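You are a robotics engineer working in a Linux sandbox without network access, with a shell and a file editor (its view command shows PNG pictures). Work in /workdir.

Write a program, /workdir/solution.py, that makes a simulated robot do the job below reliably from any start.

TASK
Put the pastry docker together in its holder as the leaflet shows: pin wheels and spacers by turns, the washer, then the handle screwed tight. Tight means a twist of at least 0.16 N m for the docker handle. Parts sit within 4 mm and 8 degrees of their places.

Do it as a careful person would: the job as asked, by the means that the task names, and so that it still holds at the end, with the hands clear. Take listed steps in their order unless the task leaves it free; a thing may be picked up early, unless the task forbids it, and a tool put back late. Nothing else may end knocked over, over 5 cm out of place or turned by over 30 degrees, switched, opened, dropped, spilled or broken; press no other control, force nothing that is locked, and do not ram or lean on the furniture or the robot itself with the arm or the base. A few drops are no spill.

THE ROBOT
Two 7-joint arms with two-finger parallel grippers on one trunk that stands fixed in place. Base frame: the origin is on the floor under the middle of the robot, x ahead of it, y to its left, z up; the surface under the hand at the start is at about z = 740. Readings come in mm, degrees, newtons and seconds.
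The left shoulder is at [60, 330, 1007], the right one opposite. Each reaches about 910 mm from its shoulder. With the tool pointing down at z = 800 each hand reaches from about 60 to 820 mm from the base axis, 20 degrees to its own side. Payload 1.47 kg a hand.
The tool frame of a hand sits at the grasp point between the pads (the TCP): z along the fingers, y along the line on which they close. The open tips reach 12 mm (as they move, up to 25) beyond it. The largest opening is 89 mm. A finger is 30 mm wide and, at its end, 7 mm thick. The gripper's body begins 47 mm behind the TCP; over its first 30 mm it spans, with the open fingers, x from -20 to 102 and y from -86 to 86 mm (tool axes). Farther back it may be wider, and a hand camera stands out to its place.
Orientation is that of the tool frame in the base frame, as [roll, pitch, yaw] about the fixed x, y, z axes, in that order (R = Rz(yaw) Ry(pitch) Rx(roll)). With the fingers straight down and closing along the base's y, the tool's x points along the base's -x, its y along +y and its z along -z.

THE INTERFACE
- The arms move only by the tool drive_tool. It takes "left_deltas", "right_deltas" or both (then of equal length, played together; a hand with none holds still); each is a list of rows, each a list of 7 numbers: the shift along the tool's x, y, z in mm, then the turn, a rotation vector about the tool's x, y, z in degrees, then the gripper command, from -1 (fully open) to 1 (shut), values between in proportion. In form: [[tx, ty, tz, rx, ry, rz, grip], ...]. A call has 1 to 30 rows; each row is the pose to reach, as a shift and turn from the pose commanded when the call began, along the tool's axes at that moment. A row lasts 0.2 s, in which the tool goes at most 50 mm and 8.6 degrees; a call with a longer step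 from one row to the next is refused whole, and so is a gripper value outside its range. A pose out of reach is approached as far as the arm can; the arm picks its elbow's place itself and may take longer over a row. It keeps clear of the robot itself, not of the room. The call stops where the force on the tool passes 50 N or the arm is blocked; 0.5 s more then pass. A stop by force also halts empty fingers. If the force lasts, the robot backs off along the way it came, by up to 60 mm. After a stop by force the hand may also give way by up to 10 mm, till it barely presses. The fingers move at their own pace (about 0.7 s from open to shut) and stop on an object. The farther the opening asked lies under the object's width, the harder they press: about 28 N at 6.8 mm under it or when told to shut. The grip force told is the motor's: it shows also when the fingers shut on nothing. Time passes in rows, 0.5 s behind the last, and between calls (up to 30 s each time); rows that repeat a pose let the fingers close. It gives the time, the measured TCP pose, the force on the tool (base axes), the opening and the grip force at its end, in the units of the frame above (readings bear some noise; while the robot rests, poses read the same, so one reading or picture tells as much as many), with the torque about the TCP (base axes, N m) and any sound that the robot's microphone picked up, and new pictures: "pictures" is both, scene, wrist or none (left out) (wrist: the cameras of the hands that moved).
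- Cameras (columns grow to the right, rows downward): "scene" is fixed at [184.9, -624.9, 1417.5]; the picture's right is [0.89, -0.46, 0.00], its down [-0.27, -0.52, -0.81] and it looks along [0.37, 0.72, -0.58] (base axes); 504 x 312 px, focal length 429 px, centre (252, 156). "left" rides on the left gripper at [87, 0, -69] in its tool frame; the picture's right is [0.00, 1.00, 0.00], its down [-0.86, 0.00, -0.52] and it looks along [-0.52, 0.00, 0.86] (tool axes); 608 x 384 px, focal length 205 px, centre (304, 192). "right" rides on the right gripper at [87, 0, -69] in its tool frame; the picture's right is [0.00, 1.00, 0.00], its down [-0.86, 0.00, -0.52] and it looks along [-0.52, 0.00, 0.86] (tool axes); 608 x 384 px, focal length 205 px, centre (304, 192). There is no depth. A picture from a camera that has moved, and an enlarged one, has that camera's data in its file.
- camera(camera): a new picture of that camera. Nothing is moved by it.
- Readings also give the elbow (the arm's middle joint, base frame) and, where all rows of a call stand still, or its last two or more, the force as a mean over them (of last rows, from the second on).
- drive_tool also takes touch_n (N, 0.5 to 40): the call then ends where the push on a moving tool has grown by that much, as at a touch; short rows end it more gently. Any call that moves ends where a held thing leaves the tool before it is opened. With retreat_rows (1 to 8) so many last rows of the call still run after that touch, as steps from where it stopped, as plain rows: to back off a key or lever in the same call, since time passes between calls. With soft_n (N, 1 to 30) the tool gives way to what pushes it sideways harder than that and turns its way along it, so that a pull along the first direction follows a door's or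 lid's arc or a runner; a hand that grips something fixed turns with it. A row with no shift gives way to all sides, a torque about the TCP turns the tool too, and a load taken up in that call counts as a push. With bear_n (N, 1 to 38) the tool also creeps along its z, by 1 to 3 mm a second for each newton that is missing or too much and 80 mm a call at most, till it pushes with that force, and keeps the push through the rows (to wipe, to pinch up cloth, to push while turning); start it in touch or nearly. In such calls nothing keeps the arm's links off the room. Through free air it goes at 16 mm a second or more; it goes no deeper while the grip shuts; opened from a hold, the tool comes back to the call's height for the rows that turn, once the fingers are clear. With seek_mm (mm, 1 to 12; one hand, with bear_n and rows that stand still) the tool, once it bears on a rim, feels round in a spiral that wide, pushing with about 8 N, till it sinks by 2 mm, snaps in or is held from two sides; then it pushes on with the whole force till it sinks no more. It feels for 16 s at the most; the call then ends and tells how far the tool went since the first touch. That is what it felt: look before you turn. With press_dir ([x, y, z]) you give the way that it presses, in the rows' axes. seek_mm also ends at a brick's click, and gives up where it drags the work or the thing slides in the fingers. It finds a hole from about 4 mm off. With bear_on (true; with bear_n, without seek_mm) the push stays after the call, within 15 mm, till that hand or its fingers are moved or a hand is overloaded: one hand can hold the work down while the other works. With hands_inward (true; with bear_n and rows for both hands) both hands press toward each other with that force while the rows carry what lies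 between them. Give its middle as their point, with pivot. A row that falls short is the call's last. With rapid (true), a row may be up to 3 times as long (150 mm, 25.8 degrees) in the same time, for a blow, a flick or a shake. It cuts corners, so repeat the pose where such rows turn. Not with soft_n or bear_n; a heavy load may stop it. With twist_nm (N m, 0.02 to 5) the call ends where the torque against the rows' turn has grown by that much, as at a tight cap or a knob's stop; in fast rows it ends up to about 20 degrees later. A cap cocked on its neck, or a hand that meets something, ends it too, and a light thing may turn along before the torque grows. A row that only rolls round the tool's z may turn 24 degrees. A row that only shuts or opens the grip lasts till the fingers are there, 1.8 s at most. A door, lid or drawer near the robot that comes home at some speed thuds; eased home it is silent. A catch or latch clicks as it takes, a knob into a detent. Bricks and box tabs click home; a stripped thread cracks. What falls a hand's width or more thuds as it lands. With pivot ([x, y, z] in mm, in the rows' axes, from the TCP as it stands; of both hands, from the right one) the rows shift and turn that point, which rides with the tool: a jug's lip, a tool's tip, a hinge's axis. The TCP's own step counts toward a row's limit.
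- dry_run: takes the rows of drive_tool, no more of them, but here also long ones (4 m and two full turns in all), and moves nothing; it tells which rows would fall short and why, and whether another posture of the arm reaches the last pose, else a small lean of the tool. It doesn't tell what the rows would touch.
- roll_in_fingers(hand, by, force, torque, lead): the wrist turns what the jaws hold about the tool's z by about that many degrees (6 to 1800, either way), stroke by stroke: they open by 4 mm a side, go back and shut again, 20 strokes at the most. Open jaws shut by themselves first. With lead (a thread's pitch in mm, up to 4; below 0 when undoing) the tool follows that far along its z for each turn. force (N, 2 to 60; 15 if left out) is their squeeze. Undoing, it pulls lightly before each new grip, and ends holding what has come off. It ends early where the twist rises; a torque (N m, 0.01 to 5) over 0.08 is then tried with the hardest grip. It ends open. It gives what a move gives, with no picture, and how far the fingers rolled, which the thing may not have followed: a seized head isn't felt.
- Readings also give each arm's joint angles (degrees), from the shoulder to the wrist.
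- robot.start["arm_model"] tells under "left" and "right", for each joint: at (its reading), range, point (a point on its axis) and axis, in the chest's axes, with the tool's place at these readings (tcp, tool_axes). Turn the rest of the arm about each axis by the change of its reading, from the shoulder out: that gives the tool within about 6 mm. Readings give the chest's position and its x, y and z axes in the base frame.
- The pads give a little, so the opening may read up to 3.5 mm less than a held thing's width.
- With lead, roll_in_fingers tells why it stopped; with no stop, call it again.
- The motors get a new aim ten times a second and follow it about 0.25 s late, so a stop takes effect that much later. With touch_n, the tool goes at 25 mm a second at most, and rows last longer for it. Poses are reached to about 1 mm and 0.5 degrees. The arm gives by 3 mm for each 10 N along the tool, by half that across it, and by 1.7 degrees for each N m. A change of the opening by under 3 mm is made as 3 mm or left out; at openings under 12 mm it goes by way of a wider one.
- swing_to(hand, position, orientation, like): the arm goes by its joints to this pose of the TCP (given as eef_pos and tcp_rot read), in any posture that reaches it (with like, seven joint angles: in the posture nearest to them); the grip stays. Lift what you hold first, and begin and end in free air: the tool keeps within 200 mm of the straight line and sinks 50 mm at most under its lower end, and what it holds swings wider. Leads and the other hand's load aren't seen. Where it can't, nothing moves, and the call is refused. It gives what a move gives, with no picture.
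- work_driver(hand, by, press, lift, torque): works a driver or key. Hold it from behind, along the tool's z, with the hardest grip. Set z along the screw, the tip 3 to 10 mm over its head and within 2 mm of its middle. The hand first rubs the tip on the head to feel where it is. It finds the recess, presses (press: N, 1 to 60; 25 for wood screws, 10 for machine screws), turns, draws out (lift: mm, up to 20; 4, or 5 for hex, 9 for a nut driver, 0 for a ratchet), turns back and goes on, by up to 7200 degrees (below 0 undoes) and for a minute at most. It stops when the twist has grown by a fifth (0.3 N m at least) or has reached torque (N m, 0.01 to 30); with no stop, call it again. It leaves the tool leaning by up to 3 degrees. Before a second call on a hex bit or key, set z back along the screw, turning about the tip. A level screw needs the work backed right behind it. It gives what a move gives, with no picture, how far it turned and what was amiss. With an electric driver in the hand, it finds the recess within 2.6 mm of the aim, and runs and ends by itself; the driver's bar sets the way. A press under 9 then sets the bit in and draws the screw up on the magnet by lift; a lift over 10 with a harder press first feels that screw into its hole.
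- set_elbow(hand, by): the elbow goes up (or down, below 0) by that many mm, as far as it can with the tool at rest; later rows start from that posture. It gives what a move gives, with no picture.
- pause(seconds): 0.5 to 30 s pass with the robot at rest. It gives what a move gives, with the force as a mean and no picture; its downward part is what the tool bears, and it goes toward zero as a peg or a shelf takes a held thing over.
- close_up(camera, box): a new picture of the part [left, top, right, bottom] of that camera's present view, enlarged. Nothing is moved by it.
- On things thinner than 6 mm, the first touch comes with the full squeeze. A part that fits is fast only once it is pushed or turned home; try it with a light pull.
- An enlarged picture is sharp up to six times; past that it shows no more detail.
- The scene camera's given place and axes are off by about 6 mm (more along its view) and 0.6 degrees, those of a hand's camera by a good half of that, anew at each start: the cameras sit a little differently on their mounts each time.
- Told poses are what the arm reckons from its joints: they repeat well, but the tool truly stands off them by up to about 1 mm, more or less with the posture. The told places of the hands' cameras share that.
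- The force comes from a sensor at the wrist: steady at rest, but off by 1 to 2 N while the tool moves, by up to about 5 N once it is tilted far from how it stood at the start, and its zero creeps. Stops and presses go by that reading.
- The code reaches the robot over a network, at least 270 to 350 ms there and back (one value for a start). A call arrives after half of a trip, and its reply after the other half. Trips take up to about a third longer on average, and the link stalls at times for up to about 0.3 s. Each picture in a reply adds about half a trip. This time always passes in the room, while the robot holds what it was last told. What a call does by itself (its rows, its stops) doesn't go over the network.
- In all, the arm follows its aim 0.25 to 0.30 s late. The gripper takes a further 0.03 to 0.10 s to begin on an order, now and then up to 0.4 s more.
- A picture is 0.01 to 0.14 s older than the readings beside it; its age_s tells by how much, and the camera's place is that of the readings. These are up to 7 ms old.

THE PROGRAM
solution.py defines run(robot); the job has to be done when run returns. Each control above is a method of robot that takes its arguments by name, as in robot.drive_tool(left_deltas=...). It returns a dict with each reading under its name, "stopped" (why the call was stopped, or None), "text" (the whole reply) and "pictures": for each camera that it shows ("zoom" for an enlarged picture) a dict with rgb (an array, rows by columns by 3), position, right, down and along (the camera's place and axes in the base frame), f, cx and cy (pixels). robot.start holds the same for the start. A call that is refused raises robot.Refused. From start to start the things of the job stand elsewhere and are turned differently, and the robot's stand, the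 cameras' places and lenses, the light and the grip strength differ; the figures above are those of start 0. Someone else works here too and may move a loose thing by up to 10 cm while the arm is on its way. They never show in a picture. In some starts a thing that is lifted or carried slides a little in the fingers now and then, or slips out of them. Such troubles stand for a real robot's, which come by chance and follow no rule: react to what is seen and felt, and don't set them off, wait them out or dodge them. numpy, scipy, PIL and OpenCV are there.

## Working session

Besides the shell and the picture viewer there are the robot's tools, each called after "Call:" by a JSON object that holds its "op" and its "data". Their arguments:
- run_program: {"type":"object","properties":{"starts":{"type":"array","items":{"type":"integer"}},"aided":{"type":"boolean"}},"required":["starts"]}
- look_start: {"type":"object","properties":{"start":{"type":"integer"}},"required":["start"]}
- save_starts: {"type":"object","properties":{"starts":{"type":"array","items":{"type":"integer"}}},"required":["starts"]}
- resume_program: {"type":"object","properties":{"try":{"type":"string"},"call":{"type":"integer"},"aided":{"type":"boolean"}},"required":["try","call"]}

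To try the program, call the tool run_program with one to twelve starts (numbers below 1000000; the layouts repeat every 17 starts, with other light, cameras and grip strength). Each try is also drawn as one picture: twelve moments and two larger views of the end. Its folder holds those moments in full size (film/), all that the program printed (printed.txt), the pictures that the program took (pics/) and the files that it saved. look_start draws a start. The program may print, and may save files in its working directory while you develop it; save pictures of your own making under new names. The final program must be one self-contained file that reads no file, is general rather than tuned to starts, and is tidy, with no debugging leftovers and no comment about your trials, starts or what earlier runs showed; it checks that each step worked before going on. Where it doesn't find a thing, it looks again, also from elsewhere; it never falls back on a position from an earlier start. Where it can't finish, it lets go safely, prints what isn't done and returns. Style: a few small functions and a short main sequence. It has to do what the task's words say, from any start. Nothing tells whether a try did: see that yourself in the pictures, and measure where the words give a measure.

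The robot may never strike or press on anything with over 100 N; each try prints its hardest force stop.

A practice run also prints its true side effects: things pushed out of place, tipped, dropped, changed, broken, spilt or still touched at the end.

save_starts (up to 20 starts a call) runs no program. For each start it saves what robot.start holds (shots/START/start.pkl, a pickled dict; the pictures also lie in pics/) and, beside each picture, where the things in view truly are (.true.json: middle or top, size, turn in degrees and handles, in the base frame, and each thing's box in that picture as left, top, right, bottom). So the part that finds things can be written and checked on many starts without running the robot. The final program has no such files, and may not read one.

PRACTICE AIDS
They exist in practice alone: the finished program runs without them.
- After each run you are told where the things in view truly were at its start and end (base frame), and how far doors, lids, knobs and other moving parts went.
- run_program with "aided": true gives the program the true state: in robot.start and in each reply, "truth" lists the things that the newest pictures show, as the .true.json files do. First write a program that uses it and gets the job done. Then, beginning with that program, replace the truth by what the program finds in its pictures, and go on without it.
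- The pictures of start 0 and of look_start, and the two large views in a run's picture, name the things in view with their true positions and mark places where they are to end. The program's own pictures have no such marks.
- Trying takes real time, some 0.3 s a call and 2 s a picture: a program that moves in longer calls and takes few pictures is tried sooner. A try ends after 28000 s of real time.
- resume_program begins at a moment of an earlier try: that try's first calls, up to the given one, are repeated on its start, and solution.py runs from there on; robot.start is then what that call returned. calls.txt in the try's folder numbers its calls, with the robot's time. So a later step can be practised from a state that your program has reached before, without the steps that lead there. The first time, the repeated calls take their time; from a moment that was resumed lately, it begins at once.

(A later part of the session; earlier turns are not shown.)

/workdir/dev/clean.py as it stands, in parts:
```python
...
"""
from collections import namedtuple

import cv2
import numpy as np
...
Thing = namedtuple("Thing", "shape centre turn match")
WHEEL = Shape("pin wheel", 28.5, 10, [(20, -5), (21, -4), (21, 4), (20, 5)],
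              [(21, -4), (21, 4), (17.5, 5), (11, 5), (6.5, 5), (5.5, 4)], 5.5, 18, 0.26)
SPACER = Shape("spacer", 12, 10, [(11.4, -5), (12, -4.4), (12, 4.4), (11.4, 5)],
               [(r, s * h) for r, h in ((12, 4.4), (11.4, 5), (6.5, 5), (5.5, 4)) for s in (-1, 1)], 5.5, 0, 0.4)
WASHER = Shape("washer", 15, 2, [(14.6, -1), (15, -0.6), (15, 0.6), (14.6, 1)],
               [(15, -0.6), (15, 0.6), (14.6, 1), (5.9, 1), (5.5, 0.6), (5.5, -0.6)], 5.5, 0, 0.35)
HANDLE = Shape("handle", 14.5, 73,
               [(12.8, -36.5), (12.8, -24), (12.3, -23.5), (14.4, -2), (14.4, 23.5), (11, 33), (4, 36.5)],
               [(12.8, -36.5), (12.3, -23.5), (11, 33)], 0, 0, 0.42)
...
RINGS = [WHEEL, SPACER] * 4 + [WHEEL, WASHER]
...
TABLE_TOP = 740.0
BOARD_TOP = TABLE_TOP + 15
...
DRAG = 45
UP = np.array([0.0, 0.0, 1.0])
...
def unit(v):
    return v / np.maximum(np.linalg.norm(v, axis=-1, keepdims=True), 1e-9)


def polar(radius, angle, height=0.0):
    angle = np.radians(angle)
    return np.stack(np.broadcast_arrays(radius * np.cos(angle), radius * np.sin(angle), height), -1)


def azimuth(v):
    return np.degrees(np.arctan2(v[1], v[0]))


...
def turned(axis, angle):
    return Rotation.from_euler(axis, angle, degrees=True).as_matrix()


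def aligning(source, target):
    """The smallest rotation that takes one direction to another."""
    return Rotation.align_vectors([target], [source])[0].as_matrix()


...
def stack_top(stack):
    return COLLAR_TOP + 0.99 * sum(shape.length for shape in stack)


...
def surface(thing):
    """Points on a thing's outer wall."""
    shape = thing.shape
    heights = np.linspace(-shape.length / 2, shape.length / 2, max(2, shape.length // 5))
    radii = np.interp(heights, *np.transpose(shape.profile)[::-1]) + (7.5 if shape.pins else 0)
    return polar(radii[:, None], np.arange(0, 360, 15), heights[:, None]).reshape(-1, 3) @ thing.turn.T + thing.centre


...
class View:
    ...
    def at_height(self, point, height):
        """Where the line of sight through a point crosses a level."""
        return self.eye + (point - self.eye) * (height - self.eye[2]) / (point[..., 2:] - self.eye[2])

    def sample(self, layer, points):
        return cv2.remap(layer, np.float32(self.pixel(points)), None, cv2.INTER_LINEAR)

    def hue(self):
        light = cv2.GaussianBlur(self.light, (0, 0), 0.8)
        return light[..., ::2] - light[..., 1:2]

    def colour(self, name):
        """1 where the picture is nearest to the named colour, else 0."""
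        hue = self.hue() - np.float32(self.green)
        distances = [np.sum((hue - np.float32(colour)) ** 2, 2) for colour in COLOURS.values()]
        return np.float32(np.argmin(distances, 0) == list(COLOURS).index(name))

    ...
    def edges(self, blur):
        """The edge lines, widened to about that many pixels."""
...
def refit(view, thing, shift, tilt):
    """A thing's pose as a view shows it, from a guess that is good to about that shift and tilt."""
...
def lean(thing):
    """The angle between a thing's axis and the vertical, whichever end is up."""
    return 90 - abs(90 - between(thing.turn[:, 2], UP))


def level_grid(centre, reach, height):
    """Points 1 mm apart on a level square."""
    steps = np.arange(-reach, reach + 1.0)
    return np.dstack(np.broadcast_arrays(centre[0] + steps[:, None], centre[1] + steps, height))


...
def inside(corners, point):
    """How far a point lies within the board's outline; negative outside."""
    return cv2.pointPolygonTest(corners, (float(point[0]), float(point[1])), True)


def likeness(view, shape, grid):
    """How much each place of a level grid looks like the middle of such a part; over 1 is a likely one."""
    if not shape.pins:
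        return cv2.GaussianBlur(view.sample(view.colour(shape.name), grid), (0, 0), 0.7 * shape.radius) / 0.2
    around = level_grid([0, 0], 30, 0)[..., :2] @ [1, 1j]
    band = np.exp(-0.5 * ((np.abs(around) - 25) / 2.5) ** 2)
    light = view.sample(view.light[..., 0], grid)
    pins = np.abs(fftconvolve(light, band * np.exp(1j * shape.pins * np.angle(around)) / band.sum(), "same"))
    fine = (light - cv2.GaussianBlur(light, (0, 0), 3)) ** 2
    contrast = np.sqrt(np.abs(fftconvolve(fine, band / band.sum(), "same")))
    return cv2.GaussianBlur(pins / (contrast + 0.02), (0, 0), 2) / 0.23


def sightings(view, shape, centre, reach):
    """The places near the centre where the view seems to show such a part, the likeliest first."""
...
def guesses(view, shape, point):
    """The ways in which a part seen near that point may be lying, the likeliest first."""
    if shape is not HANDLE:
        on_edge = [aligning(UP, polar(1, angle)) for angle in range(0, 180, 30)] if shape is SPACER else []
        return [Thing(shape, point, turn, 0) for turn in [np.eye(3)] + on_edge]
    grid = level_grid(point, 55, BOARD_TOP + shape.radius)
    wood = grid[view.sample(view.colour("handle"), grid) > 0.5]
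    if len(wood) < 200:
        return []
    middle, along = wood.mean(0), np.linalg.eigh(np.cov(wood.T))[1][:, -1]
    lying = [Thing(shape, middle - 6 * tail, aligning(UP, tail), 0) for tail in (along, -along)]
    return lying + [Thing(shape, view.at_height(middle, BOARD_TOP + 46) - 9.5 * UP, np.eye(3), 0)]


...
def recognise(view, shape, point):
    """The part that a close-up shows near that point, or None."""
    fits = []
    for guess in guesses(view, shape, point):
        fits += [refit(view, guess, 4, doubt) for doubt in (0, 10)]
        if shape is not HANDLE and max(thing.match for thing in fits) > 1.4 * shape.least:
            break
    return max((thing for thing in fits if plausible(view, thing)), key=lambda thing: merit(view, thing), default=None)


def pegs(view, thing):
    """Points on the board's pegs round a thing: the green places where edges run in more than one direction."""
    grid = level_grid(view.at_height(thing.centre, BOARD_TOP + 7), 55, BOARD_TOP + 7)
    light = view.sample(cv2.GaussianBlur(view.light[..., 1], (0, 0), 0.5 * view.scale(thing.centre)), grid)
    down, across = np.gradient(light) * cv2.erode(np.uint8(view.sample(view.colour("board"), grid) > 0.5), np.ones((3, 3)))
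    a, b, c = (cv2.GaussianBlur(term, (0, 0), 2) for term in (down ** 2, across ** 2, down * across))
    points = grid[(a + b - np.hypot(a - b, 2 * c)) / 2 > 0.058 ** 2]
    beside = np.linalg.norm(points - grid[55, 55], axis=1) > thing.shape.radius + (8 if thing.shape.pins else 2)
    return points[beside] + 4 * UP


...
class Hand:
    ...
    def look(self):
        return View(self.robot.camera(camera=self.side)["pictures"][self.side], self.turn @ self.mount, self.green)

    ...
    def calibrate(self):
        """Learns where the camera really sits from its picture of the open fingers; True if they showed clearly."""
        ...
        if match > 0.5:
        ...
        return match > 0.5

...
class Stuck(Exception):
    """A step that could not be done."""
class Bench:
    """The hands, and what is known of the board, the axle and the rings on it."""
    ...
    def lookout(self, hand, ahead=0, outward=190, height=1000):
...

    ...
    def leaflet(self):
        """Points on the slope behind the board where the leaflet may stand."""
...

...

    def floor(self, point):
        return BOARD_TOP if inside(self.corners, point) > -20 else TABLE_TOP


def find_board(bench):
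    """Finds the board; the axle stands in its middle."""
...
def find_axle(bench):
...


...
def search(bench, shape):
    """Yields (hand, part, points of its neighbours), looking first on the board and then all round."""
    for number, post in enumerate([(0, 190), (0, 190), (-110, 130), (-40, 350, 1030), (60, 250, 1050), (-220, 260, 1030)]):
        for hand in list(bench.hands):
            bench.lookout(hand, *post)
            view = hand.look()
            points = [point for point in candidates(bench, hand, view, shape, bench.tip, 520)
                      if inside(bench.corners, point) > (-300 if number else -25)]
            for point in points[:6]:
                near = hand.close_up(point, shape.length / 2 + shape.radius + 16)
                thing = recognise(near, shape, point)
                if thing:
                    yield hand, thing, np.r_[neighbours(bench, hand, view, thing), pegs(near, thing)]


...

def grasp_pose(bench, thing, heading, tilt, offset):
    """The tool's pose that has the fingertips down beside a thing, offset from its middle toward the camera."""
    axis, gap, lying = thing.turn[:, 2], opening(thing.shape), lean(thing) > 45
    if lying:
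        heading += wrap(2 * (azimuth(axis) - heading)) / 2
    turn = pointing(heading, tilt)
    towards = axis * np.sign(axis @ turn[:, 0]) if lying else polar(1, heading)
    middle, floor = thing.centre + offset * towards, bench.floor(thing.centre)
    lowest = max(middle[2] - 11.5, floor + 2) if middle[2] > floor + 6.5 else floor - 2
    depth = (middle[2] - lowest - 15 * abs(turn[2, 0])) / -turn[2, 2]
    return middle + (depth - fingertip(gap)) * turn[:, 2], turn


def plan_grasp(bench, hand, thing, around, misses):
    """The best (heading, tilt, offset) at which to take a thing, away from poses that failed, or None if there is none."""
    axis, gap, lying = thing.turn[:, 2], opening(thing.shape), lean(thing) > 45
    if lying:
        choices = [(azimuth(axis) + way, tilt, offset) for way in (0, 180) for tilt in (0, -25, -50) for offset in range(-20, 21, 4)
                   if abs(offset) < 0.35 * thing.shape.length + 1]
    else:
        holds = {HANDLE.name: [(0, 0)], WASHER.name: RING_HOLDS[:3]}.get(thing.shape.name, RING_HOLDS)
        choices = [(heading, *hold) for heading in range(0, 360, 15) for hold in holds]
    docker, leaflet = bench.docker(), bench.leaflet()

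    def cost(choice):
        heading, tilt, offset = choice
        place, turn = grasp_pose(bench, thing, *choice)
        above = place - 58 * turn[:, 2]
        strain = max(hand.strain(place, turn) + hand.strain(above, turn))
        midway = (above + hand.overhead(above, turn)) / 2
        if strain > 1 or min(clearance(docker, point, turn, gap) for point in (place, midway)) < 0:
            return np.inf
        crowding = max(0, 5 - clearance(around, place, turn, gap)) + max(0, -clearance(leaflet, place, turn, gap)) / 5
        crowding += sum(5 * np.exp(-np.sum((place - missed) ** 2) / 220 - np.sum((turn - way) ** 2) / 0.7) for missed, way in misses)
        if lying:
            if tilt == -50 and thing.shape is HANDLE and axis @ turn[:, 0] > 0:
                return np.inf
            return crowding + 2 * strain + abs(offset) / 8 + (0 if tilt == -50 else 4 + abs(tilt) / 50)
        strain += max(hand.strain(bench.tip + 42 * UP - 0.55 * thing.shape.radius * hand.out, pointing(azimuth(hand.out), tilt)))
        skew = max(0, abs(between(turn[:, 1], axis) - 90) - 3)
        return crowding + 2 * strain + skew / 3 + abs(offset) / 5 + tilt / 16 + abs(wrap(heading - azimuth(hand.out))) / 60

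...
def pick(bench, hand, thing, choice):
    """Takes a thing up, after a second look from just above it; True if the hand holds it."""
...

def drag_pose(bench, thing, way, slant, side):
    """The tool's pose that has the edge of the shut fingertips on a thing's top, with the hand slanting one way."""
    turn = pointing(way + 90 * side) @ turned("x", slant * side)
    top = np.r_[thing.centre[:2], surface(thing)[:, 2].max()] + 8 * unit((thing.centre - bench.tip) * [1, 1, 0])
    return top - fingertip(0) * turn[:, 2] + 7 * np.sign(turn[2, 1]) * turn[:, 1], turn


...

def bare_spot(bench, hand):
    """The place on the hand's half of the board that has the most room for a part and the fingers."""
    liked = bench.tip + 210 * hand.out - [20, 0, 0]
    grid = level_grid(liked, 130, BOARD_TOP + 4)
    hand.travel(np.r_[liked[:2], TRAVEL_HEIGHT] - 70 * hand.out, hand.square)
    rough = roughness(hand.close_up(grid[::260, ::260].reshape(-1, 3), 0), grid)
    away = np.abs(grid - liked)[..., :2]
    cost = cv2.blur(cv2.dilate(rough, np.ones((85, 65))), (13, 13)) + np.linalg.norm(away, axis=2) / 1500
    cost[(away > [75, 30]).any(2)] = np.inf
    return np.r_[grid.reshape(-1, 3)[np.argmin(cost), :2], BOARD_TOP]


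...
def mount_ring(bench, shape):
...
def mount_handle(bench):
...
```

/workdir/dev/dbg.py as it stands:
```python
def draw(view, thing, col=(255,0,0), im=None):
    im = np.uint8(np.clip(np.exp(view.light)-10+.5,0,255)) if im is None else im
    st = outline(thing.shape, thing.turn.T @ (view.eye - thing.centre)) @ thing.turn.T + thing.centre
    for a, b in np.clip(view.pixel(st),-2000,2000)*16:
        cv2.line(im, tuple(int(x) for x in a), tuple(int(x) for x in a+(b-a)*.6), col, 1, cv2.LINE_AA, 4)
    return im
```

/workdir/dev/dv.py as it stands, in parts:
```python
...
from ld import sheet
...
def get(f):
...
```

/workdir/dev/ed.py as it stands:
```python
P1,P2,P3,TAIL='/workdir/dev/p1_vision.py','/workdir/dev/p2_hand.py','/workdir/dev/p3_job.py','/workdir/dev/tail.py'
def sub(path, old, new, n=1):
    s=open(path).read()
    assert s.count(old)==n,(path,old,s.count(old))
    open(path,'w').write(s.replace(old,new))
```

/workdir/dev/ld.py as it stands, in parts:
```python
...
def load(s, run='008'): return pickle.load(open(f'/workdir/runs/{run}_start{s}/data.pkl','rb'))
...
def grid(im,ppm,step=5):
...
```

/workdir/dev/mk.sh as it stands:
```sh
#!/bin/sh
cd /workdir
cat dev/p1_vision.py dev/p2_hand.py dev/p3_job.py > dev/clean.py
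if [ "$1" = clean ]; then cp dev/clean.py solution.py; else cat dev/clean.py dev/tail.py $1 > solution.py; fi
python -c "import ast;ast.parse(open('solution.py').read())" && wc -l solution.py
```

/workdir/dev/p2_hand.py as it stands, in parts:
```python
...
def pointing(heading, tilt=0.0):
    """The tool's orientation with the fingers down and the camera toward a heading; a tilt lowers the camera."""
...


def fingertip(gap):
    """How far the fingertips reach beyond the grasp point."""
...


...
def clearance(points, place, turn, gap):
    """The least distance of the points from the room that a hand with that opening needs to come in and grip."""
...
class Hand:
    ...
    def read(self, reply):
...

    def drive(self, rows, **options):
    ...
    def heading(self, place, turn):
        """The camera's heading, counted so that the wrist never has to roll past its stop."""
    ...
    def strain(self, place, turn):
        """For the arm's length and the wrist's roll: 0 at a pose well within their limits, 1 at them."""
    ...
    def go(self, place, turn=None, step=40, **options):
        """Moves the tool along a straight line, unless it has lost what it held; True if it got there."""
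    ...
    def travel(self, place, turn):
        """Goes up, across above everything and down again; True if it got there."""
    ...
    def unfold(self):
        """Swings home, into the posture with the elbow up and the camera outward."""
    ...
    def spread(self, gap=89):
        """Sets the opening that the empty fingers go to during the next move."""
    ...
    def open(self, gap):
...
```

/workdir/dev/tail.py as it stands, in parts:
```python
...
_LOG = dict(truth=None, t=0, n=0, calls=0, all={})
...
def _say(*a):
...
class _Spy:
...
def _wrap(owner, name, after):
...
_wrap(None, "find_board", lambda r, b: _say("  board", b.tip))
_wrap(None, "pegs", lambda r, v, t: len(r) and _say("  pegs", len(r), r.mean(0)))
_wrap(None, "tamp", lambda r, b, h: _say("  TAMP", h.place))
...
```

View /workdir/v/m.png

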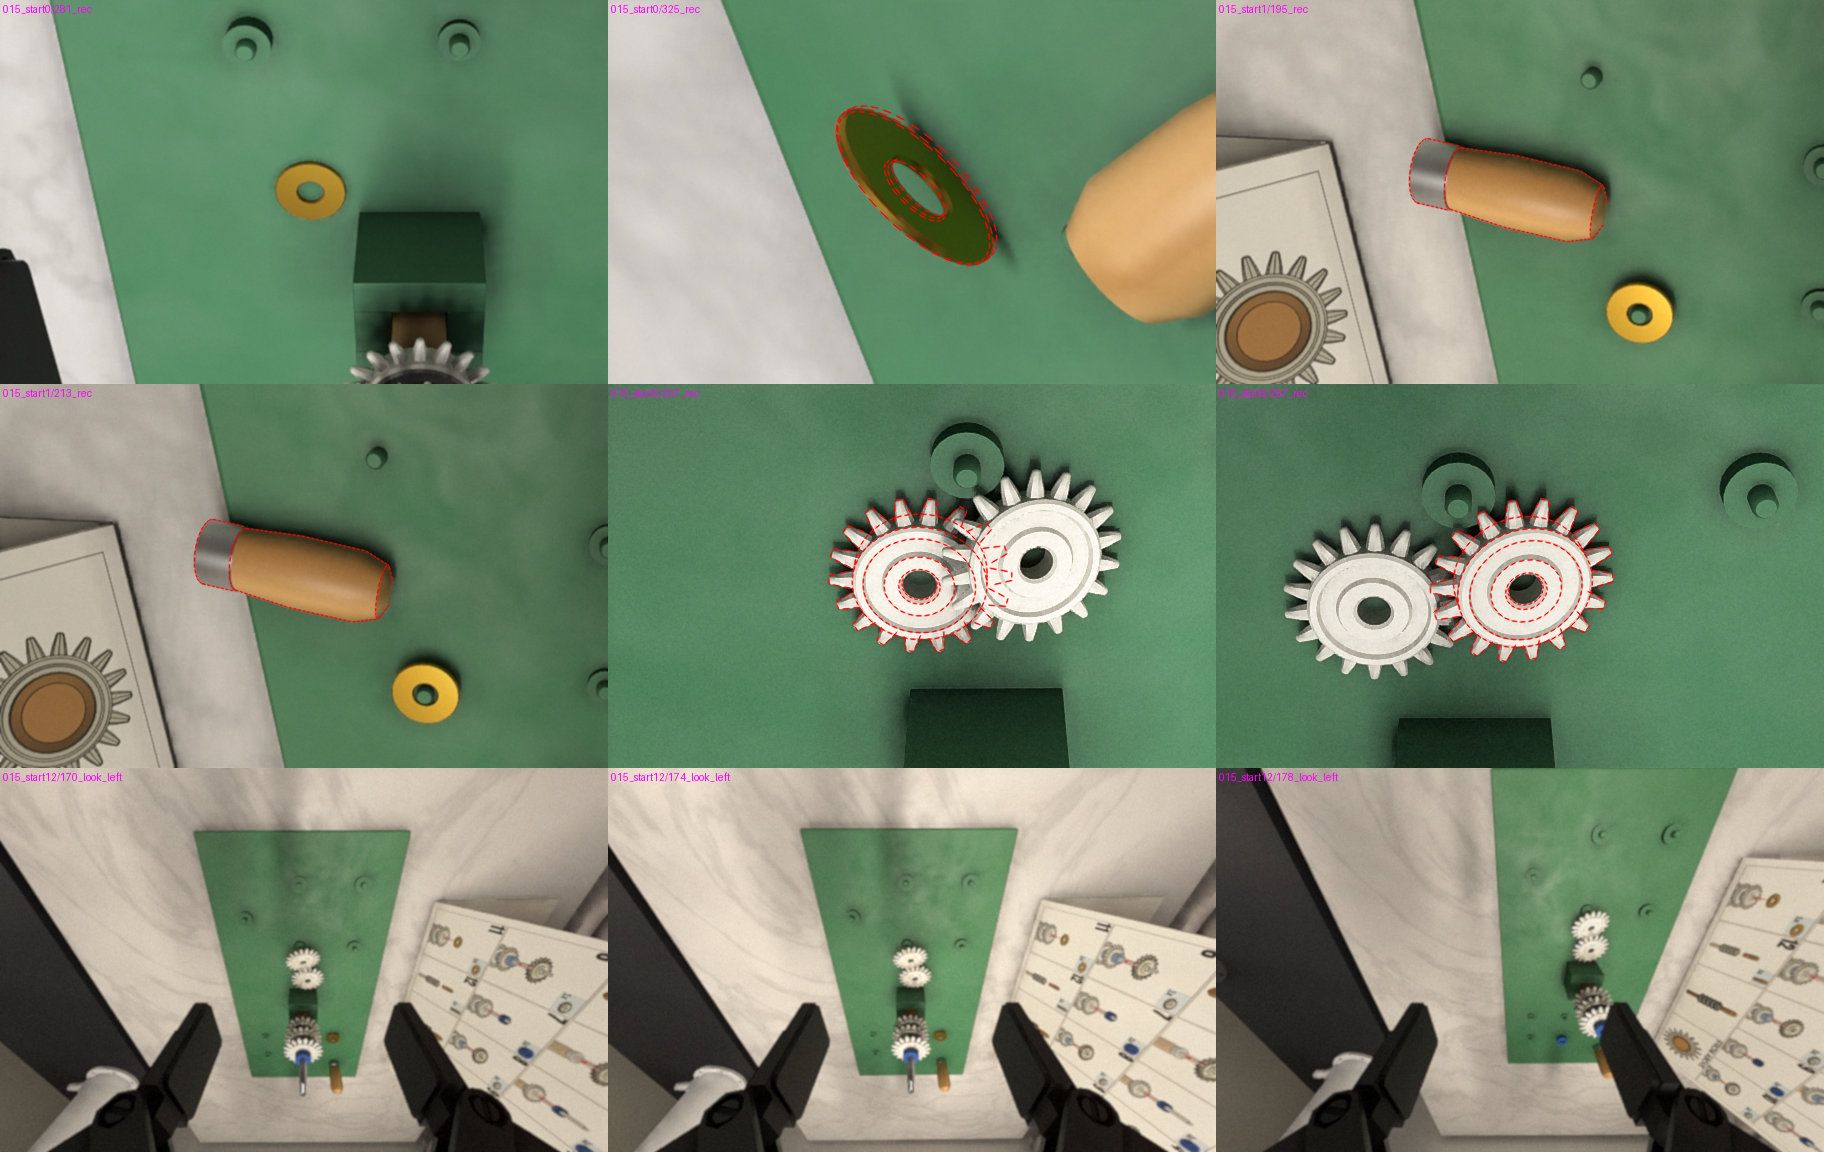

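```bash
cd /workdir/dev; cp clean.py clean_old.py; python - <<'E'
from ed import *
sub(P1,'''    """How much each place of a level grid looks like the middle of such a part; over 1 is a likely one."""
''','''    """How much each place of a level grid looks like the middle of such a part; over 1 is a likely one.

    A wheel shows by the pattern of its pins or, if it leans, as a pale patch with green round it.
    """
''')
sub(P1,'''    around = level_grid([0, 0], 30, 0)[..., :2] @ [1, 1j]
''','''    around = level_grid([0, 0], 36, 0)[..., :2] @ [1, 1j]
''')
sub(P1,'''    return cv2.GaussianBlur(pins / (contrast + 0.02), (0, 0), 2) / 0.23
''','''    disc, rim = np.abs(around) < 20, np.abs(np.abs(around) - 32) < 4
    patch = np.minimum(fftconvolve(view.sample(view.colour("grey"), grid), disc / disc.sum(), "same"),
                       fftconvolve(view.sample(view.colour("board"), grid), rim / rim.sum(), "same"))
    return np.maximum(cv2.GaussianBlur(pins / (contrast + 0.02), (0, 0), 2) / 0.23, 0.85 + patch / 3.5)
''')
sub(P1,'''        on_edge = [aligning(UP, polar(1, angle)) for angle in range(0, 180, 30)] if shape is SPACER else []
        return [Thing(shape, point, turn, 0) for turn in [np.eye(3)] + on_edge]
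''','''        facing, high = azimuth(view.eye - point), view.at_height(point, BOARD_TOP + shape.radius)
        on_edge = [Thing(shape, high, aligning(UP, polar(1, facing + angle)), 0) for angle in range(-75, 90, 30)]
        return [Thing(shape, point, np.eye(3), 0)] + on_edge
''')
sub(P1,'''        fits += [refit(view, guess, 4, doubt) for doubt in (0, 10)]
        if shape is not HANDLE and max(thing.match for thing in fits) > 1.4 * shape.least:
''','''        fits += [refit(view, guess, 4, doubt) for doubt in (0, 10)]
        if shape is not HANDLE and any(thing.match > 1.4 * shape.least and lean(thing) < 10 for thing in fits):
''')
sub(P1,'''def pegs(view, thing):
    """Points on the board's pegs round a thing: the green places where edges run in more than one direction."""
''','''def clutter(view, thing, corners):
    """Points on what stands on the board round a thing: all that isn't green, and the pegs with their curved edges."""
''')
sub(P1,'''    points = grid[(a + b - np.hypot(a - b, 2 * c)) / 2 > 0.058 ** 2]
    beside = np.linalg.norm(points - grid[55, 55], axis=1) > thing.shape.radius + (8 if thing.shape.pins else 2)
    return points[beside] + 4 * UP
''','''    pegs = (a + b - np.hypot(a - b, 2 * c)) / 2 > 0.058 ** 2
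    others = cv2.erode(view.sample(1 - view.colour("board"), grid), np.ones((3, 3))) > 0.5
    own, margin = cv2.convexHull(np.float32(view.at_height(surface(thing), BOARD_TOP + 7)[:, :2])), 7 if thing.shape.pins else 3
    points = [point for point in grid[pegs | others][::2] if inside(own, point) < -margin and inside(corners, point) > 8]
    return np.reshape(points, (-1, 3)) + 4 * UP
''')
sub(P1,'''    """How far a point lies within the board's outline; negative outside."""''','''    """How far a point lies within an outline; negative outside."""''')
sub(P3,"pegs(near, thing)]","clutter(near, thing, bench.corners)]")
sub(TAIL,'_wrap(None, "pegs", lambda r, v, t:','_wrap(None, "clutter", lambda r, v, t, c:')
sub(P3,'''    def floor(self, point):
        return BOARD_TOP if inside(self.corners, point) > -20 else TABLE_TOP
''','''    def floor(self, thing):
        """The height of the surface on which a thing rests."""
        overhang = 0 if surface(thing)[:, 2].min() < TABLE_TOP + 5 else 20
        return BOARD_TOP if inside(self.corners, thing.centre) > -overhang else TABLE_TOP
''')
sub(P3,"bench.floor(thing.centre)","bench.floor(thing)")
E
cd ..; dev/mk.sh; cat > dev/t23.py <<'E'
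import sys; sys.path.insert(0,'dev')
from dv import *
import clean_old as old
for f in sorted(glob.glob('runs/015_start12/dbg/1[7-9]*look_left.pkl'))+sorted(glob.glob('runs/015_start5/dbg/[23]*look_left.pkl'))[::3]+sorted(glob.glob('runs/012_start5[134]/dbg/0[12]*look_left.pkl')):
    d=get(f); v=d['view']; T=np.array([t['centre'] for t in d['truth'] if t['name']=='pin wheel' and t['centre'][2]<800]).reshape(-1,3)
    c=np.array([590,-20,932.]); g=level_grid(c,520,766); L=likeness(v,WHEEL,g)
    S=[p for p in sightings(v,WHEEL,c,520) if p[1]>-35 and p[0]<790]
    print(f[5:],len(T),[ (round(L[int(round(p[0]-70)),int(round(p[1]+540))],2), round(float(np.linalg.norm((v.at_height(T,766.)-p)[:,:2],axis=1).min()),0)) for p in S])
f=glob.glob('runs/015_start0/dbg/325_rec.pkl')[0]; d=get(f); t=recognise(d['view'],WASHER,d['point']); print(t.centre,lean(t),t.match)
E
python dev/t23.py | sed 's/np.float64//g'
```

```text
1100 solution.py
015_start12/dbg/170_look_left.pkl 2 [((7.01), 526.0), ((1.05), 1.0)]
015_start12/dbg/174_look_left.pkl 2 [((7.18), 523.0), ((1.05), 1.0), ((1.05), 3.0)]
015_start12/dbg/178_look_left.pkl 2 [((6.72), 521.0), ((6.66), 532.0), ((1.06), 1.0), ((1.06), 5.0)]
015_start12/dbg/182_look_left.pkl 2 [((7.42), 522.0), ((7.11), 520.0), ((6.95), 529.0), ((6.92), 544.0), ((1.05), 4.0), ((1.05), 1.0)]
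015_start12/dbg/186_look_left.pkl 2 [((7.44), 521.0), ((7.42), 520.0), ((7.17), 529.0), ((1.04), 3.0), ((1.04), 19.0)]
015_start12/dbg/190_look_left.pkl 2 [((10.81), 577.0), ((6.69), 528.0), ((6.61), 522.0), ((6.36), 522.0), ((6.24), 530.0), ((6.09), 542.0), ((1.05), 7.0), ((1.01), 23.0), ((1.0), 57.0)]
015_start5/dbg/206_look_left.pkl 2 [((5.47), 501.0), ((5.23), 505.0), ((1.13), 2.0)]
015_start5/dbg/251_look_left.pkl 2 [((5.59), 497.0), ((1.15), 2.0), ((1.1), 3.0)]
015_start5/dbg/296_look_left.pkl 2 [((5.37), 491.0), ((1.18), 2.0), ((1.16), 0.0)]
015_start5/dbg/341_look_left.pkl 2 [((5.64), 492.0), ((1.26), 2.0), ((1.19), 2.0)]
012_start51/dbg/010_look_left.pkl 5 [((7.5), 449.0), ((1.36), 2.0), ((1.36), 0.0), ((1.36), 1.0), ((1.33), 2.0), ((1.32), 1.0)]
012_start51/dbg/017_look_left.pkl 5 [((7.69), 458.0), ((1.35), 0.0), ((1.35), 1.0), ((1.34), 2.0), ((1.33), 1.0), ((1.33), 1.0)]
012_start53/dbg/010_look_left.pkl 5 [((1.33), 1.0), ((1.32), 1.0), ((1.32), 2.0), ((1.27), 2.0), ((1.27), 2.0)]
012_start53/dbg/017_look_left.pkl 5 [((1.32), 1.0), ((1.32), 1.0), ((1.3), 2.0), ((1.27), 1.0), ((1.25), 2.0)]
012_start54/dbg/010_look_left.pkl 5 [((1.34), 1.0), ((1.34), 1.0), ((1.34), 2.0), ((1.34), 1.0), ((1.33), 1.0)]
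012_start54/dbg/017_look_left.pkl 5 [((1.35), 2.0), ((1.34), 2.0), ((1.33), 1.0), ((1.33), 1.0), ((1.31), 1.0)]
[ 691.2 -239.6  766.3] 89.89068901120397 0.6800833344459534
```

```bash
cd /workdir/dev; python - <<'E'
from ed import *
sub(P1,'''    pins = np.abs(fftconvolve(light, band * np.exp(1j * shape.pins * np.angle(around)) / band.sum(), "same"))
    fine = (light - cv2.GaussianBlur(light, (0, 0), 3)) ** 2
    contrast = np.sqrt(np.abs(fftconvolve(fine, band / band.sum(), "same")))
''','''    fine = light - cv2.GaussianBlur(light, (0, 0), 3)
    pins = np.abs(fftconvolve(fine, band * np.exp(1j * shape.pins * np.angle(around)) / band.sum(), "same"))
    contrast = np.sqrt(np.abs(fftconvolve(fine ** 2, band / band.sum(), "same")))
''')
sub(P1,"(0, 0), 2) / 0.23, 0.85","(0, 0), 2) / 0.205, 0.85")
sub(P3,'''    docker, leaflet = bench.docker(), bench.leaflet()

    def cost(choice):
        heading, tilt, offset''','''    docker, leaflet = bench.docker(), bench.leaflet()

    def cost(choice):
        heading, tilt, offset''')
sub(P3,'''        crowding += sum(5 * np.exp(-np.sum((place - missed) ** 2) / 220 - np.sum((turn - way) ** 2) / 0.7) for missed, way in misses)
''','''        crowding += nearness(misses, place, turn)
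''')
sub(P3,'''def grasp_pose(''','''def nearness(misses, place, turn):
    """A cost that grows as a pose nears those at which the hand had no success."""
    return sum(5 * np.exp(-np.sum((place - missed) ** 2) / 220 - np.sum((turn - way) ** 2) / 0.7) for missed, way in misses)


def grasp_pose(''')
s=open(P3).read()
a,b=s.index("def drag_pose("),s.index("def bare_spot(")
s=s[:a]+'''def drag_pose(bench, thing, way, slant, side, offset):
    """The tool's pose that has the edge of the shut fingertips on a thing's top, with the hand slanting one way."""
    turn = pointing(way + 90 * side) @ turned("x", slant * side)
    top = np.r_[thing.centre[:2], surface(thing)[:, 2].max()] + offset * unit((thing.centre - bench.tip) * [1, 1, 0])
    return top - fingertip(0) * turn[:, 2] + 7 * np.sign(turn[2, 1]) * turn[:, 1], turn


def plan_drag(bench, hand, thing, around, misses):
    """The best (way, slant, side, offset) at which to draw a thing into the open, or None if there is none."""
    docker = np.r_[bench.docker(), bench.leaflet()]

    def cost(choice):
        way, slant, _, offset = choice
        place, turn = drag_pose(bench, thing, *choice)
        path, end = (place, place + polar(DRAG, way), place - 58 * turn[:, 2]), thing.centre + polar(DRAG, way)
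        if any(max(hand.strain(point, turn)) > 1 or clearance(docker, point, turn, 0) < 0 for point in path):
            return np.inf
        crowding = max(0, thing.shape.radius + 8 - np.linalg.norm(around - end, axis=1).min(initial=99)) / 15
        crowding += max(0, 120 - np.hypot(*(end - bench.tip)[:2])) / 15 + max(0, 30 - inside(bench.corners, end)) / 15
        roll = abs(hand.heading(place, turn) - azimuth(place - hand.shoulder))
        return crowding + nearness(misses, place, turn) + roll / 150 + slant / 40 + offset / 6 - polar(1, way) @ hand.out / 2

    best = min(product(range(0, 360, 15), (25, 35, 45), (-1, 1), (0, 4, 8)), key=cost)
    return best if cost(best) < np.inf else None


def drag(bench, hand, thing, choice):
    """Presses lightly on a thing with the shut fingertips and slides it over the board."""
    place, turn = drag_pose(bench, thing, *choice)
    hand.spread(0)
    if not hand.travel(place - 58 * turn[:, 2], turn):
        return
    if hand.go(place + 5 * UP - 4 * turn[:, 2], turn, step=15, touch_n=6):
        hand.go(place - 8 * UP, turn, step=2, touch_n=2)
        slide = [[*polar(length, choice[0]) @ hand.turn, 0, 0, 0] for length in [0, 0, *np.linspace(0, DRAG, 10)]]
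        hand.drive(slide, bear_n=4, touch_n=14, press_dir=(-UP @ hand.turn).tolist())
        hand.go(hand.place + 8 * UP, step=8)
    hand.go(hand.place - 50 * turn[:, 2], step=15)


def choose(bench, shape, plans, misses):
    """The first part of that shape for which one of the plans works out: (hand, part, plan, its choice)."""
    for finder, thing, around in search(bench, shape):
        for plan, hand in product(plans, sorted(bench.hands, key=lambda other: other is not finder)):
            choice = plan(bench, hand, thing, around, misses)
            if choice:
                return hand, thing, plan, choice
    raise Stuck(f"no {shape.name} was found within reach")


def fetch(bench, shape):
    """Finds and picks up a part of that shape, dragging it clear first where needed; gives the hand that holds it."""
    misses = []
    for attempt in range(12):
        plans = (plan_drag, plan_grasp) if attempt % 3 == 2 else (plan_grasp, plan_drag)
        hand, thing, plan, choice = choose(bench, shape, plans, misses)
        bench.hands.sort(key=lambda other: other is hand)
        idle = bench.hands[0]
        if np.hypot(*(idle.place - thing.centre)[:2]) < 280 or shape is HANDLE:
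            idle.travel(idle.home, idle.square)
        if plan is plan_drag:
            drag(bench, hand, thing, choice)
        elif pick(bench, hand, thing, choice):
            return hand
        misses.append((drag_pose if plan is plan_drag else grasp_pose)(bench, thing, *choice))
        hand.spread()
        hand.travel(hand.home, hand.square)
        hand.unfold()
    raise Stuck(f"the {shape.name} could not be picked up")


'''+s[b:]
open(P3,'w').write(s)
sub(P1,"from collections import namedtuple\n","from collections import namedtuple\nfrom itertools import product\n")
E
cd ..; dev/mk.sh; python dev/t23.py | sed 's/np.float64//g'; time python dev/t22.py | grep -A13 -E "^\(590, -20\) (pin|spacer)" | cut -c1-110
```

```text
1106 solution.py
015_start12/dbg/170_look_left.pkl 2 [((1.05), 1.0)]
015_start12/dbg/174_look_left.pkl 2 [((1.05), 1.0), ((1.05), 3.0)]
015_start12/dbg/178_look_left.pkl 2 [((1.06), 1.0), ((1.06), 5.0)]
015_start12/dbg/182_look_left.pkl 2 [((1.05), 4.0), ((1.05), 1.0)]
015_start12/dbg/186_look_left.pkl 2 [((1.04), 3.0), ((1.04), 19.0)]
015_start12/dbg/190_look_left.pkl 2 [((1.05), 7.0), ((1.01), 23.0), ((1.0), 57.0)]
015_start5/dbg/206_look_left.pkl 2 [((1.16), 2.0), ((1.02), 48.0)]
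015_start5/dbg/251_look_left.pkl 2 [((1.19), 2.0), ((1.13), 3.0)]
015_start5/dbg/296_look_left.pkl 2 [((1.22), 2.0), ((1.2), 0.0)]
015_start5/dbg/341_look_left.pkl 2 [((1.31), 2.0), ((1.23), 2.0)]
012_start51/dbg/010_look_left.pkl 5 [((1.4), 0.0), ((1.39), 2.0), ((1.39), 1.0), ((1.37), 2.0), ((1.36), 1.0)]
012_start51/dbg/017_look_left.pkl 5 [((1.39), 0.0), ((1.38), 1.0), ((1.37), 1.0), ((1.37), 1.0), ((1.37), 2.0)]
012_start53/dbg/010_look_left.pkl 5 [((1.36), 1.0), ((1.35), 1.0), ((1.34), 2.0), ((1.29), 2.0), ((1.28), 2.0)]
012_start53/dbg/017_look_left.pkl 5 [((1.35), 1.0), ((1.35), 1.0), ((1.32), 2.0), ((1.29), 1.0), ((1.27), 2.0)]
012_start54/dbg/010_look_left.pkl 5 [((1.38), 1.0), ((1.37), 2.0), ((1.37), 1.0), ((1.36), 1.0), ((1.36), 1.0)]
012_start54/dbg/017_look_left.pkl 5 [((1.38), 2.0), ((1.37), 2.0), ((1.36), 1.0), ((1.35), 1.0), ((1.34), 1.0)]
[ 691.2 -239.6  766.3] 89.89068901120397 0.6800833344459534Traceback (most recent call last):
  File "/workdir/dev/t22.py", line 6, in <module>
    print(drag_pose(type('B',(),dict(tip=np.zeros(3)))(),Thing(WHEEL,np.array([0,60,760.]),np.eye(3),1),90,35,1), drag_pose(type('B',(),dict(tip=np.zeros(3)))(),Thing(WHEEL,np.array([0,60,760.]),np.eye(3),1),90,35,-1))
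          ~~~~~~~~~^^^^^^^^^^^^^^^^^^^^^^^^^^^^^^^^^^^^^^^^^^^^^^^^^^^^^^^^^^^^^^^^^^^^^^^^^^^^^^^^^^^^^^^^^^^^^
TypeError: drag_pose() missing 1 required positional argument: 'offset'

real	0m0.802s
user	0m0.926s
sys	0m0.082s
```

```bash
cd /workdir; cat > dev/t24.py <<'E'
import sys; sys.path.insert(0,'dev')
from dv import *
import clean_old as old
class R: pass
r=R(); r.start=pickle.load(open('shots/0/start.pkl','rb')); b=Bench(r)
n=0
for run in sorted(glob.glob('runs/012_start*'))+sorted(glob.glob('runs/010_start*'))[:6]:
    ax=get(sorted(glob.glob(run+'/dbg/*axle.pkl'))[0])['thing'].centre; b.tip=ax; b.corners=np.float32(b.tip[:2]+[[-140,-280],[140,-280],[140,280],[-140,280]])
    F=sorted(glob.glob(run+'/dbg/*.pkl')); last={}
    for f in F:
        if f.endswith('rec.pkl'):
            d=pickle.load(open(f,'rb'))
            if d['thing'] and (d['shape']!='handle' or prev.split('_')[-2]=='look'): last['f']=f
        if f.endswith('pre.pkl') and last:
            d=get(last.pop('f')); th=d['thing']; v=d['view']
            o=old.pegs(v,th); c=clutter(v,th,b.corners); n+=1
            if len(c)>len(o)/2+5:
                SH={'pin wheel':WHEEL,'spacer':SPACER,'brass washer':WASHER,'docker handle':HANDLE}
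                h=b.hands[0] if th.shape is WHEEL else b.hands[1]
                p0,p1=plan_grasp(b,h,th,o,[]),plan_grasp(b,h,th,c,[])
                if p0!=p1: print(f[5:],th.shape.name,len(o),len(c),np.round(p0),np.round(p1))
        prev=f
print(n)
E
python dev/t24.py
```

```text
012_start54/dbg/092_pre.pkl spacer 0 483 [270   0   0] [315   0   0]
012_start54/dbg/182_pre.pkl spacer 14 951 [300   0   0] [ 0  0 -6]
012_start78/dbg/182_pre.pkl spacer 0 624 [270   0   0] [240   0   6]
012_start83/dbg/227_pre.pkl washer 7 669 [270   0   0] [270   0  -6]
221
```

```bash
cd /workdir/dev; python - <<'E'
from ed import *
sub(P1,'''    others = cv2.erode(view.sample(1 - view.colour("board"), grid), np.ones((3, 3))) > 0.5
''','''    wheels = cv2.erode(view.sample(view.colour("grey"), grid), np.ones((3, 3))) > 0.5
''')
sub(P1,"grid[pegs | others]","grid[pegs | wheels]")
sub(P1,"""round a thing: all that isn't green, and the pegs with their curved edges.""","""round a thing: the pale wheels, and the green pegs with their curved edges.""")
E
cd ..; dev/mk.sh; sed -i '/^print(drag_pose/d' dev/t22.py; python dev/t24.py; time python dev/t22.py | grep -A12 -E "^\(590, -20\) (pin|spacer)" | cut -c1-100
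```

```text
1106 solution.py
012_start54/dbg/092_pre.pkl spacer 0 116 [270   0   0] [315   0   0]
012_start78/dbg/182_pre.pkl spacer 0 128 [270   0   0] [225   0   0]
221
(590, -20) pin wheel
   0 55:dl(75,45,-1,0)      67:dl(75,35,-1,0)      80:gr(315,8,0)         95:gr(315,0,0)         115
   30 63:dl(60,35,-1,0)      75:gl(75,16,0)         88:gl(75,8,0)          103:gl(75,0,0)         12
   60 63:dl(60,25,-1,0)      75:gl(90,16,0)         88:gl(90,8,0)          103:gl(90,0,0)         12
   90 55:dl(75,35,-1,0)      67:gl(90,16,0)         80:gl(90,16,0)         95:gl(90,0,0)          11
   120 63:dl(120,25,-1,0)     75:gl(90,16,0)         88:gl(90,8,0)          103:gl(90,0,0)         1
   150 63:dl(150,25,1,0)      75:gl(105,16,0)        88:gl(105,8,0)         103:gl(90,8,0)         1
   180 55:dl(180,35,1,0)      67:gl(180,16,0)        80:gl(180,16,0)        95:gl(45,0,0)          1
   210 63:dr(210,25,-1,0)     75:gr(255,16,0)        88:gr(255,8,0)         103:gr(255,0,0)        1
   240 63:dr(240,25,1,0)      75:gr(270,16,0)        88:gr(270,8,0)         103:gr(270,0,0)        1
   270 55:dr(285,35,1,0)      67:gr(270,16,0)        80:gr(270,16,0)        95:gr(270,0,0)         1
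   300 63:dr(300,25,1,0)      75:gr(270,16,0)        88:gr(270,8,0)         103:gr(270,0,0)        1
   330 63:dr(300,35,1,0)      75:gr(285,16,0)        88:gr(285,8,0)         103:gr(285,0,0)        1
(590, -20) spacer
   0 38:NONE                50:dl(75,45,-1,4)      63:dl(75,35,-1,0)      78:gl(60,16,0)         98:
   30 44:dl(75,45,-1,8)      56:dl(60,35,-1,0)      69:gl(75,16,0)         84:gl(75,8,0)          10
   60 44:dl(90,45,-1,0)      56:dl(60,35,-1,0)      69:gl(75,16,0)         84:gl(90,8,0)          10
   90 38:dl(90,45,-1,0)      50:dl(75,35,-1,0)      63:dl(90,25,-1,0)      78:gl(90,16,0)         98
   120 44:dl(90,45,-1,0)      56:dl(105,35,-1,0)     69:gl(75,16,0)         84:gl(90,8,0)          1
   150 44:dl(180,45,1,0)      56:dl(120,35,-1,0)     69:gl(105,16,0)        84:gl(105,8,0)         1
   180 38:dl(180,45,1,0)      50:dl(180,35,1,0)      63:dl(180,25,1,0)      78:gl(180,16,0)        9
   210 44:dr(180,45,-1,0)     56:dr(240,35,1,0)      69:gr(255,16,0)        84:gr(255,8,0)         1
   240 44:dr(270,45,1,0)      56:dr(255,35,1,0)      69:gr(255,16,0)        84:gr(270,8,0)         1
   270 38:dr(270,45,1,0)      50:dr(285,35,1,0)      63:dr(270,25,1,0)      78:gr(270,16,0)        9
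   300 44:dr(270,45,1,0)      56:dr(300,35,1,0)      69:gr(255,16,0)        84:gr(270,8,0)         1
   330 44:dr(285,45,1,8)      56:dr(300,35,1,0)      69:gr(285,16,0)        84:gr(285,8,0)         1
real	2m16.508s
user	2m16.647s
sys	0m0.039s
```

```bash
cd /workdir; cat > dev/x_res.py <<'E'

# ---- resumed runs: count the rings that are already on the axle
def survey(bench):
    for hand in bench.hands:
        hand.spread(); hand.travel(hand.home, hand.square); hand.unfold()
    find_board(bench)
    for hand in bench.hands:
        bench.lookout(hand); hand.calibrate()
        view = hand.look()
        hand.green = np.median(view.hue()[view.colour("board") > 0], 0)
    top = max([t["centre"][2] for t in _LOG["truth"] if t["name"] in ("pin wheel", "spacer", "brass washer")])
    n = min(range(11), key=lambda n: abs(stack_top(RINGS[:n]) - (RINGS[n - 1].length / 2 if n else 0) - top)) if top > 820 else 0
    bench.stack = RINGS[:n]
    _say("RESUMED with", n)
    find_axle(bench)
def run(robot):
    try:
        bench = Bench(_Spy(robot))
        survey(bench)
        for shape in RINGS[len(bench.stack):][:_N]:
            mount_ring(bench, shape)
        if len(bench.stack) == 10 and _N > 3:
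            mount_handle(bench)
        print("done", len(bench.stack))
    except Exception:
        print(_tb.format_exc()[-300:])
_N = 3
E
dev/mk.sh dev/x_res.py; for a in "0 311" "1 188" "5 201" "12 168"; do set -- $a; grep -E "^$2[^0-9]" runs/015_start$1/calls.txt | cut -c1-150; done; grep -n "pictures" dev/clean.py
```

```text
1133 solution.py
311 537.4 s close_up
188 331.4 s close_up
201 340.7 s close_up
168 298.4 s drive_tool
140:# ---------------------------------------------------------------- pictures
415:        self.lens = View(robot.start["pictures"][side])
524:        return View(self.robot.camera(camera=self.side)["pictures"][self.side], self.turn @ self.mount, self.green)
527:        picture = self.robot.close_up(camera=self.side, box=[int(edge) for edge in box])["pictures"]["zoom"]
607:    views = [View(bench.robot.camera(camera="scene")["pictures"]["scene"])]
```

```bash
cd /workdir; python - <<'E'
import sys; sys.path.insert(0,'dev')
from ed import *
sub('dev/x_res.py','''        bench = Bench(_Spy(robot))
''','''        spy = _Spy(robot)
        spy.start = dict(robot.pause(seconds=0.5), pictures={s: robot.camera(camera=s)["pictures"][s] for s in ("left", "right")})
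        bench = Bench(spy)
''')
sub('dev/x_res.py','''    top = max([t["centre"][2] for t in _LOG["truth"] if''','''    bench.hands[0].look()
    top = max([0] + [t["centre"][2] for t in _LOG["truth"] if''')
E
dev/mk.sh dev/x_res.py
```

```text
1136 solution.py
```

Call:
{"op": "resume_program", "data": {"try": "015_start5", "call": 201, "aided": true}}

```text
start 5: the program ran to its end; ended at 635 s after 158 calls; force stops 0; side effects: none; picture: runs/016_start5/film.png
truly, at the start (base frame, mm): pin wheel middle [675.0, 195.0, 767.0], turned -90.0 degrees; spacer middle [505.0, -130.0, 764.0], turned -90.0 degrees; pin wheel middle [675.0, 95.0, 767.0], turned -83.0 degrees; spacer middle [505.0, -195.0, 764.0], turned -90.0 degrees; pin wheel middle [585.0, 195.0, 767.0], turned -76.0 degrees; spacer middle [575.0, -130.0, 764.0], turned -90.0 degrees; pin wheel middle [585.0, 95.0, 767.0], turned -69.0 degrees; spacer middle [575.0, -195.0, 764.0], turned -90.0 degrees; pin wheel middle [502.0, 145.0, 767.0], turned -62.0 degrees; brass washer middle [655.0, -130.0, 764.0], turned -90.0 degrees; docker handle middle [725.0, -177.0, 768.0], turned 37.0 degrees; docker axle middle [590.0, -20.0, 844.0], turned -90.0 degrees; green prep board middle [590.0, -20.0, 770.0], turned -90.0 degrees
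truly, at the end (base frame, mm): pin wheel middle [590.0, -20.0, 871.0], turned -88.0 degrees; spacer middle [591.0, -20.0, 901.0], turned -70.0 degrees; pin wheel middle [591.0, -20.0, 832.0], turned -90.0 degrees; pin wheel middle [590.0, -20.0, 911.0], turned -75.0 degrees; pin wheel middle [591.0, -20.0, 891.0], turned -42.0 degrees; pin wheel middle [590.0, -20.0, 852.0], turned -63.0 degrees; brass washer middle [655.0, -130.0, 764.0], turned -90.0 degrees; docker handle middle [725.0, -177.0, 768.0], turned 37.0 degrees; docker axle middle [590.0, -20.0, 844.0], turned -90.0 degrees; green prep board middle [590.0, -20.0, 770.0], turned -90.0 degrees; docker leaflet middle [875.0, 53.0, 873.0], turned -89.0 degrees
done 9
```

Call:
{"op": "resume_program", "data": {"try": "015_start12", "call": 168, "aided": true}}

```text
start 12: the program ran to its end; ended at 530 s after 123 calls; force stops 0; side effects: none; picture: runs/017_start12/film.png
truly, at the start (base frame, mm): pin wheel middle [675.0, 195.0, 767.0], turned -90.0 degrees; spacer middle [505.0, -130.0, 764.0], turned -90.0 degrees; pin wheel middle [675.0, 95.0, 767.0], turned -83.0 degrees; spacer middle [505.0, -195.0, 764.0], turned -90.0 degrees; pin wheel middle [585.0, 195.0, 767.0], turned -76.0 degrees; spacer middle [575.0, -130.0, 764.0], turned -90.0 degrees; pin wheel middle [585.0, 95.0, 767.0], turned -69.0 degrees; spacer middle [575.0, -195.0, 764.0], turned -90.0 degrees; pin wheel middle [502.0, 145.0, 767.0], turned -62.0 degrees; brass washer middle [655.0, -130.0, 764.0], turned -90.0 degrees; docker handle middle [665.0, -230.0, 791.0], turned -90.0 degrees; docker axle middle [590.0, -20.0, 844.0], turned -90.0 degrees; green prep board middle [590.0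, -20.0, 770.0], turned -90.0 degrees
truly, at the end (base frame, mm): pin wheel middle [590.0, -20.0, 832.0], turned -90.0 degrees; pin wheel middle [590.0, -20.0, 871.0], turned -77.0 degrees; spacer middle [590.0, -20.0, 881.0], turned -105.0 degrees; pin wheel middle [590.0, -20.0, 911.0], turned 168.0 degrees; pin wheel middle [590.0, -20.0, 891.0], turned -79.0 degrees; spacer middle [590.0, -20.0, 901.0], turned -90.0 degrees; pin wheel middle [590.0, -20.0, 852.0], turned -62.0 degrees; brass washer middle [655.0, -130.0, 764.0], turned -90.0 degrees; docker handle middle [665.0, -230.0, 791.0], turned -90.0 degrees; docker axle middle [590.0, -20.0, 844.0], turned -90.0 degrees; green prep board middle [590.0, -20.0, 770.0], turned -90.0 degrees; docker leaflet middle [894.0, -42.0, 873.0], turned -89.0 degrees
done 9
```

Call:
{"op": "resume_program", "data": {"try": "015_start1", "call": 188, "aided": true}}

```text
start 1: the program ran to its end; ended at 510 s after 108 calls; force stops 0; side effects: none; picture: runs/018_start1/film.png
truly, at the start (base frame, mm): pin wheel middle [675.0, 245.0, 767.0], turned -90.0 degrees; spacer middle [505.0, -80.0, 764.0], turned -90.0 degrees; pin wheel middle [675.0, 145.0, 767.0], turned -83.0 degrees; spacer middle [505.0, -145.0, 764.0], turned -90.0 degrees; pin wheel middle [585.0, 245.0, 767.0], turned -76.0 degrees; spacer middle [575.0, -80.0, 764.0], turned -90.0 degrees; pin wheel middle [585.0, 145.0, 767.0], turned -69.0 degrees; spacer middle [575.0, -145.0, 764.0], turned -90.0 degrees; pin wheel middle [502.0, 195.0, 767.0], turned -62.0 degrees; brass washer middle [655.0, -80.0, 764.0], turned -90.0 degrees; docker handle middle [700.0, -137.0, 768.0], turned 76.0 degrees;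 docker axle middle [590.0, 30.0, 844.0], turned -90.0 degrees; green prep board middle [590.0, 30.0, 770.0], turned -90.0 degrees
truly, at the end (base frame, mm): pin wheel middle [590.0, 30.0, 891.0], turned -95.0 degrees; pin wheel middle [590.0, 30.0, 832.0], turned -91.0 degrees; pin wheel middle [591.0, 30.0, 911.0], turned -76.0 degrees; pin wheel middle [590.0, 30.0, 852.0], turned -70.0 degrees; spacer middle [591.0, 30.0, 901.0], turned 171.0 degrees; pin wheel middle [591.0, 30.0, 871.0], turned -66.0 degrees; brass washer middle [590.0, 30.0, 917.0], turned -94.0 degrees; docker handle middle [700.0, -137.0, 768.0], turned 76.0 degrees; docker axle middle [590.0, 30.0, 844.0], turned -90.0 degrees; green prep board middle [590.0, 30.0, 770.0], turned -90.0 degrees; docker leaflet middle [889.0, 55.0, 873.0], turned -93.0 degrees
done 10
```

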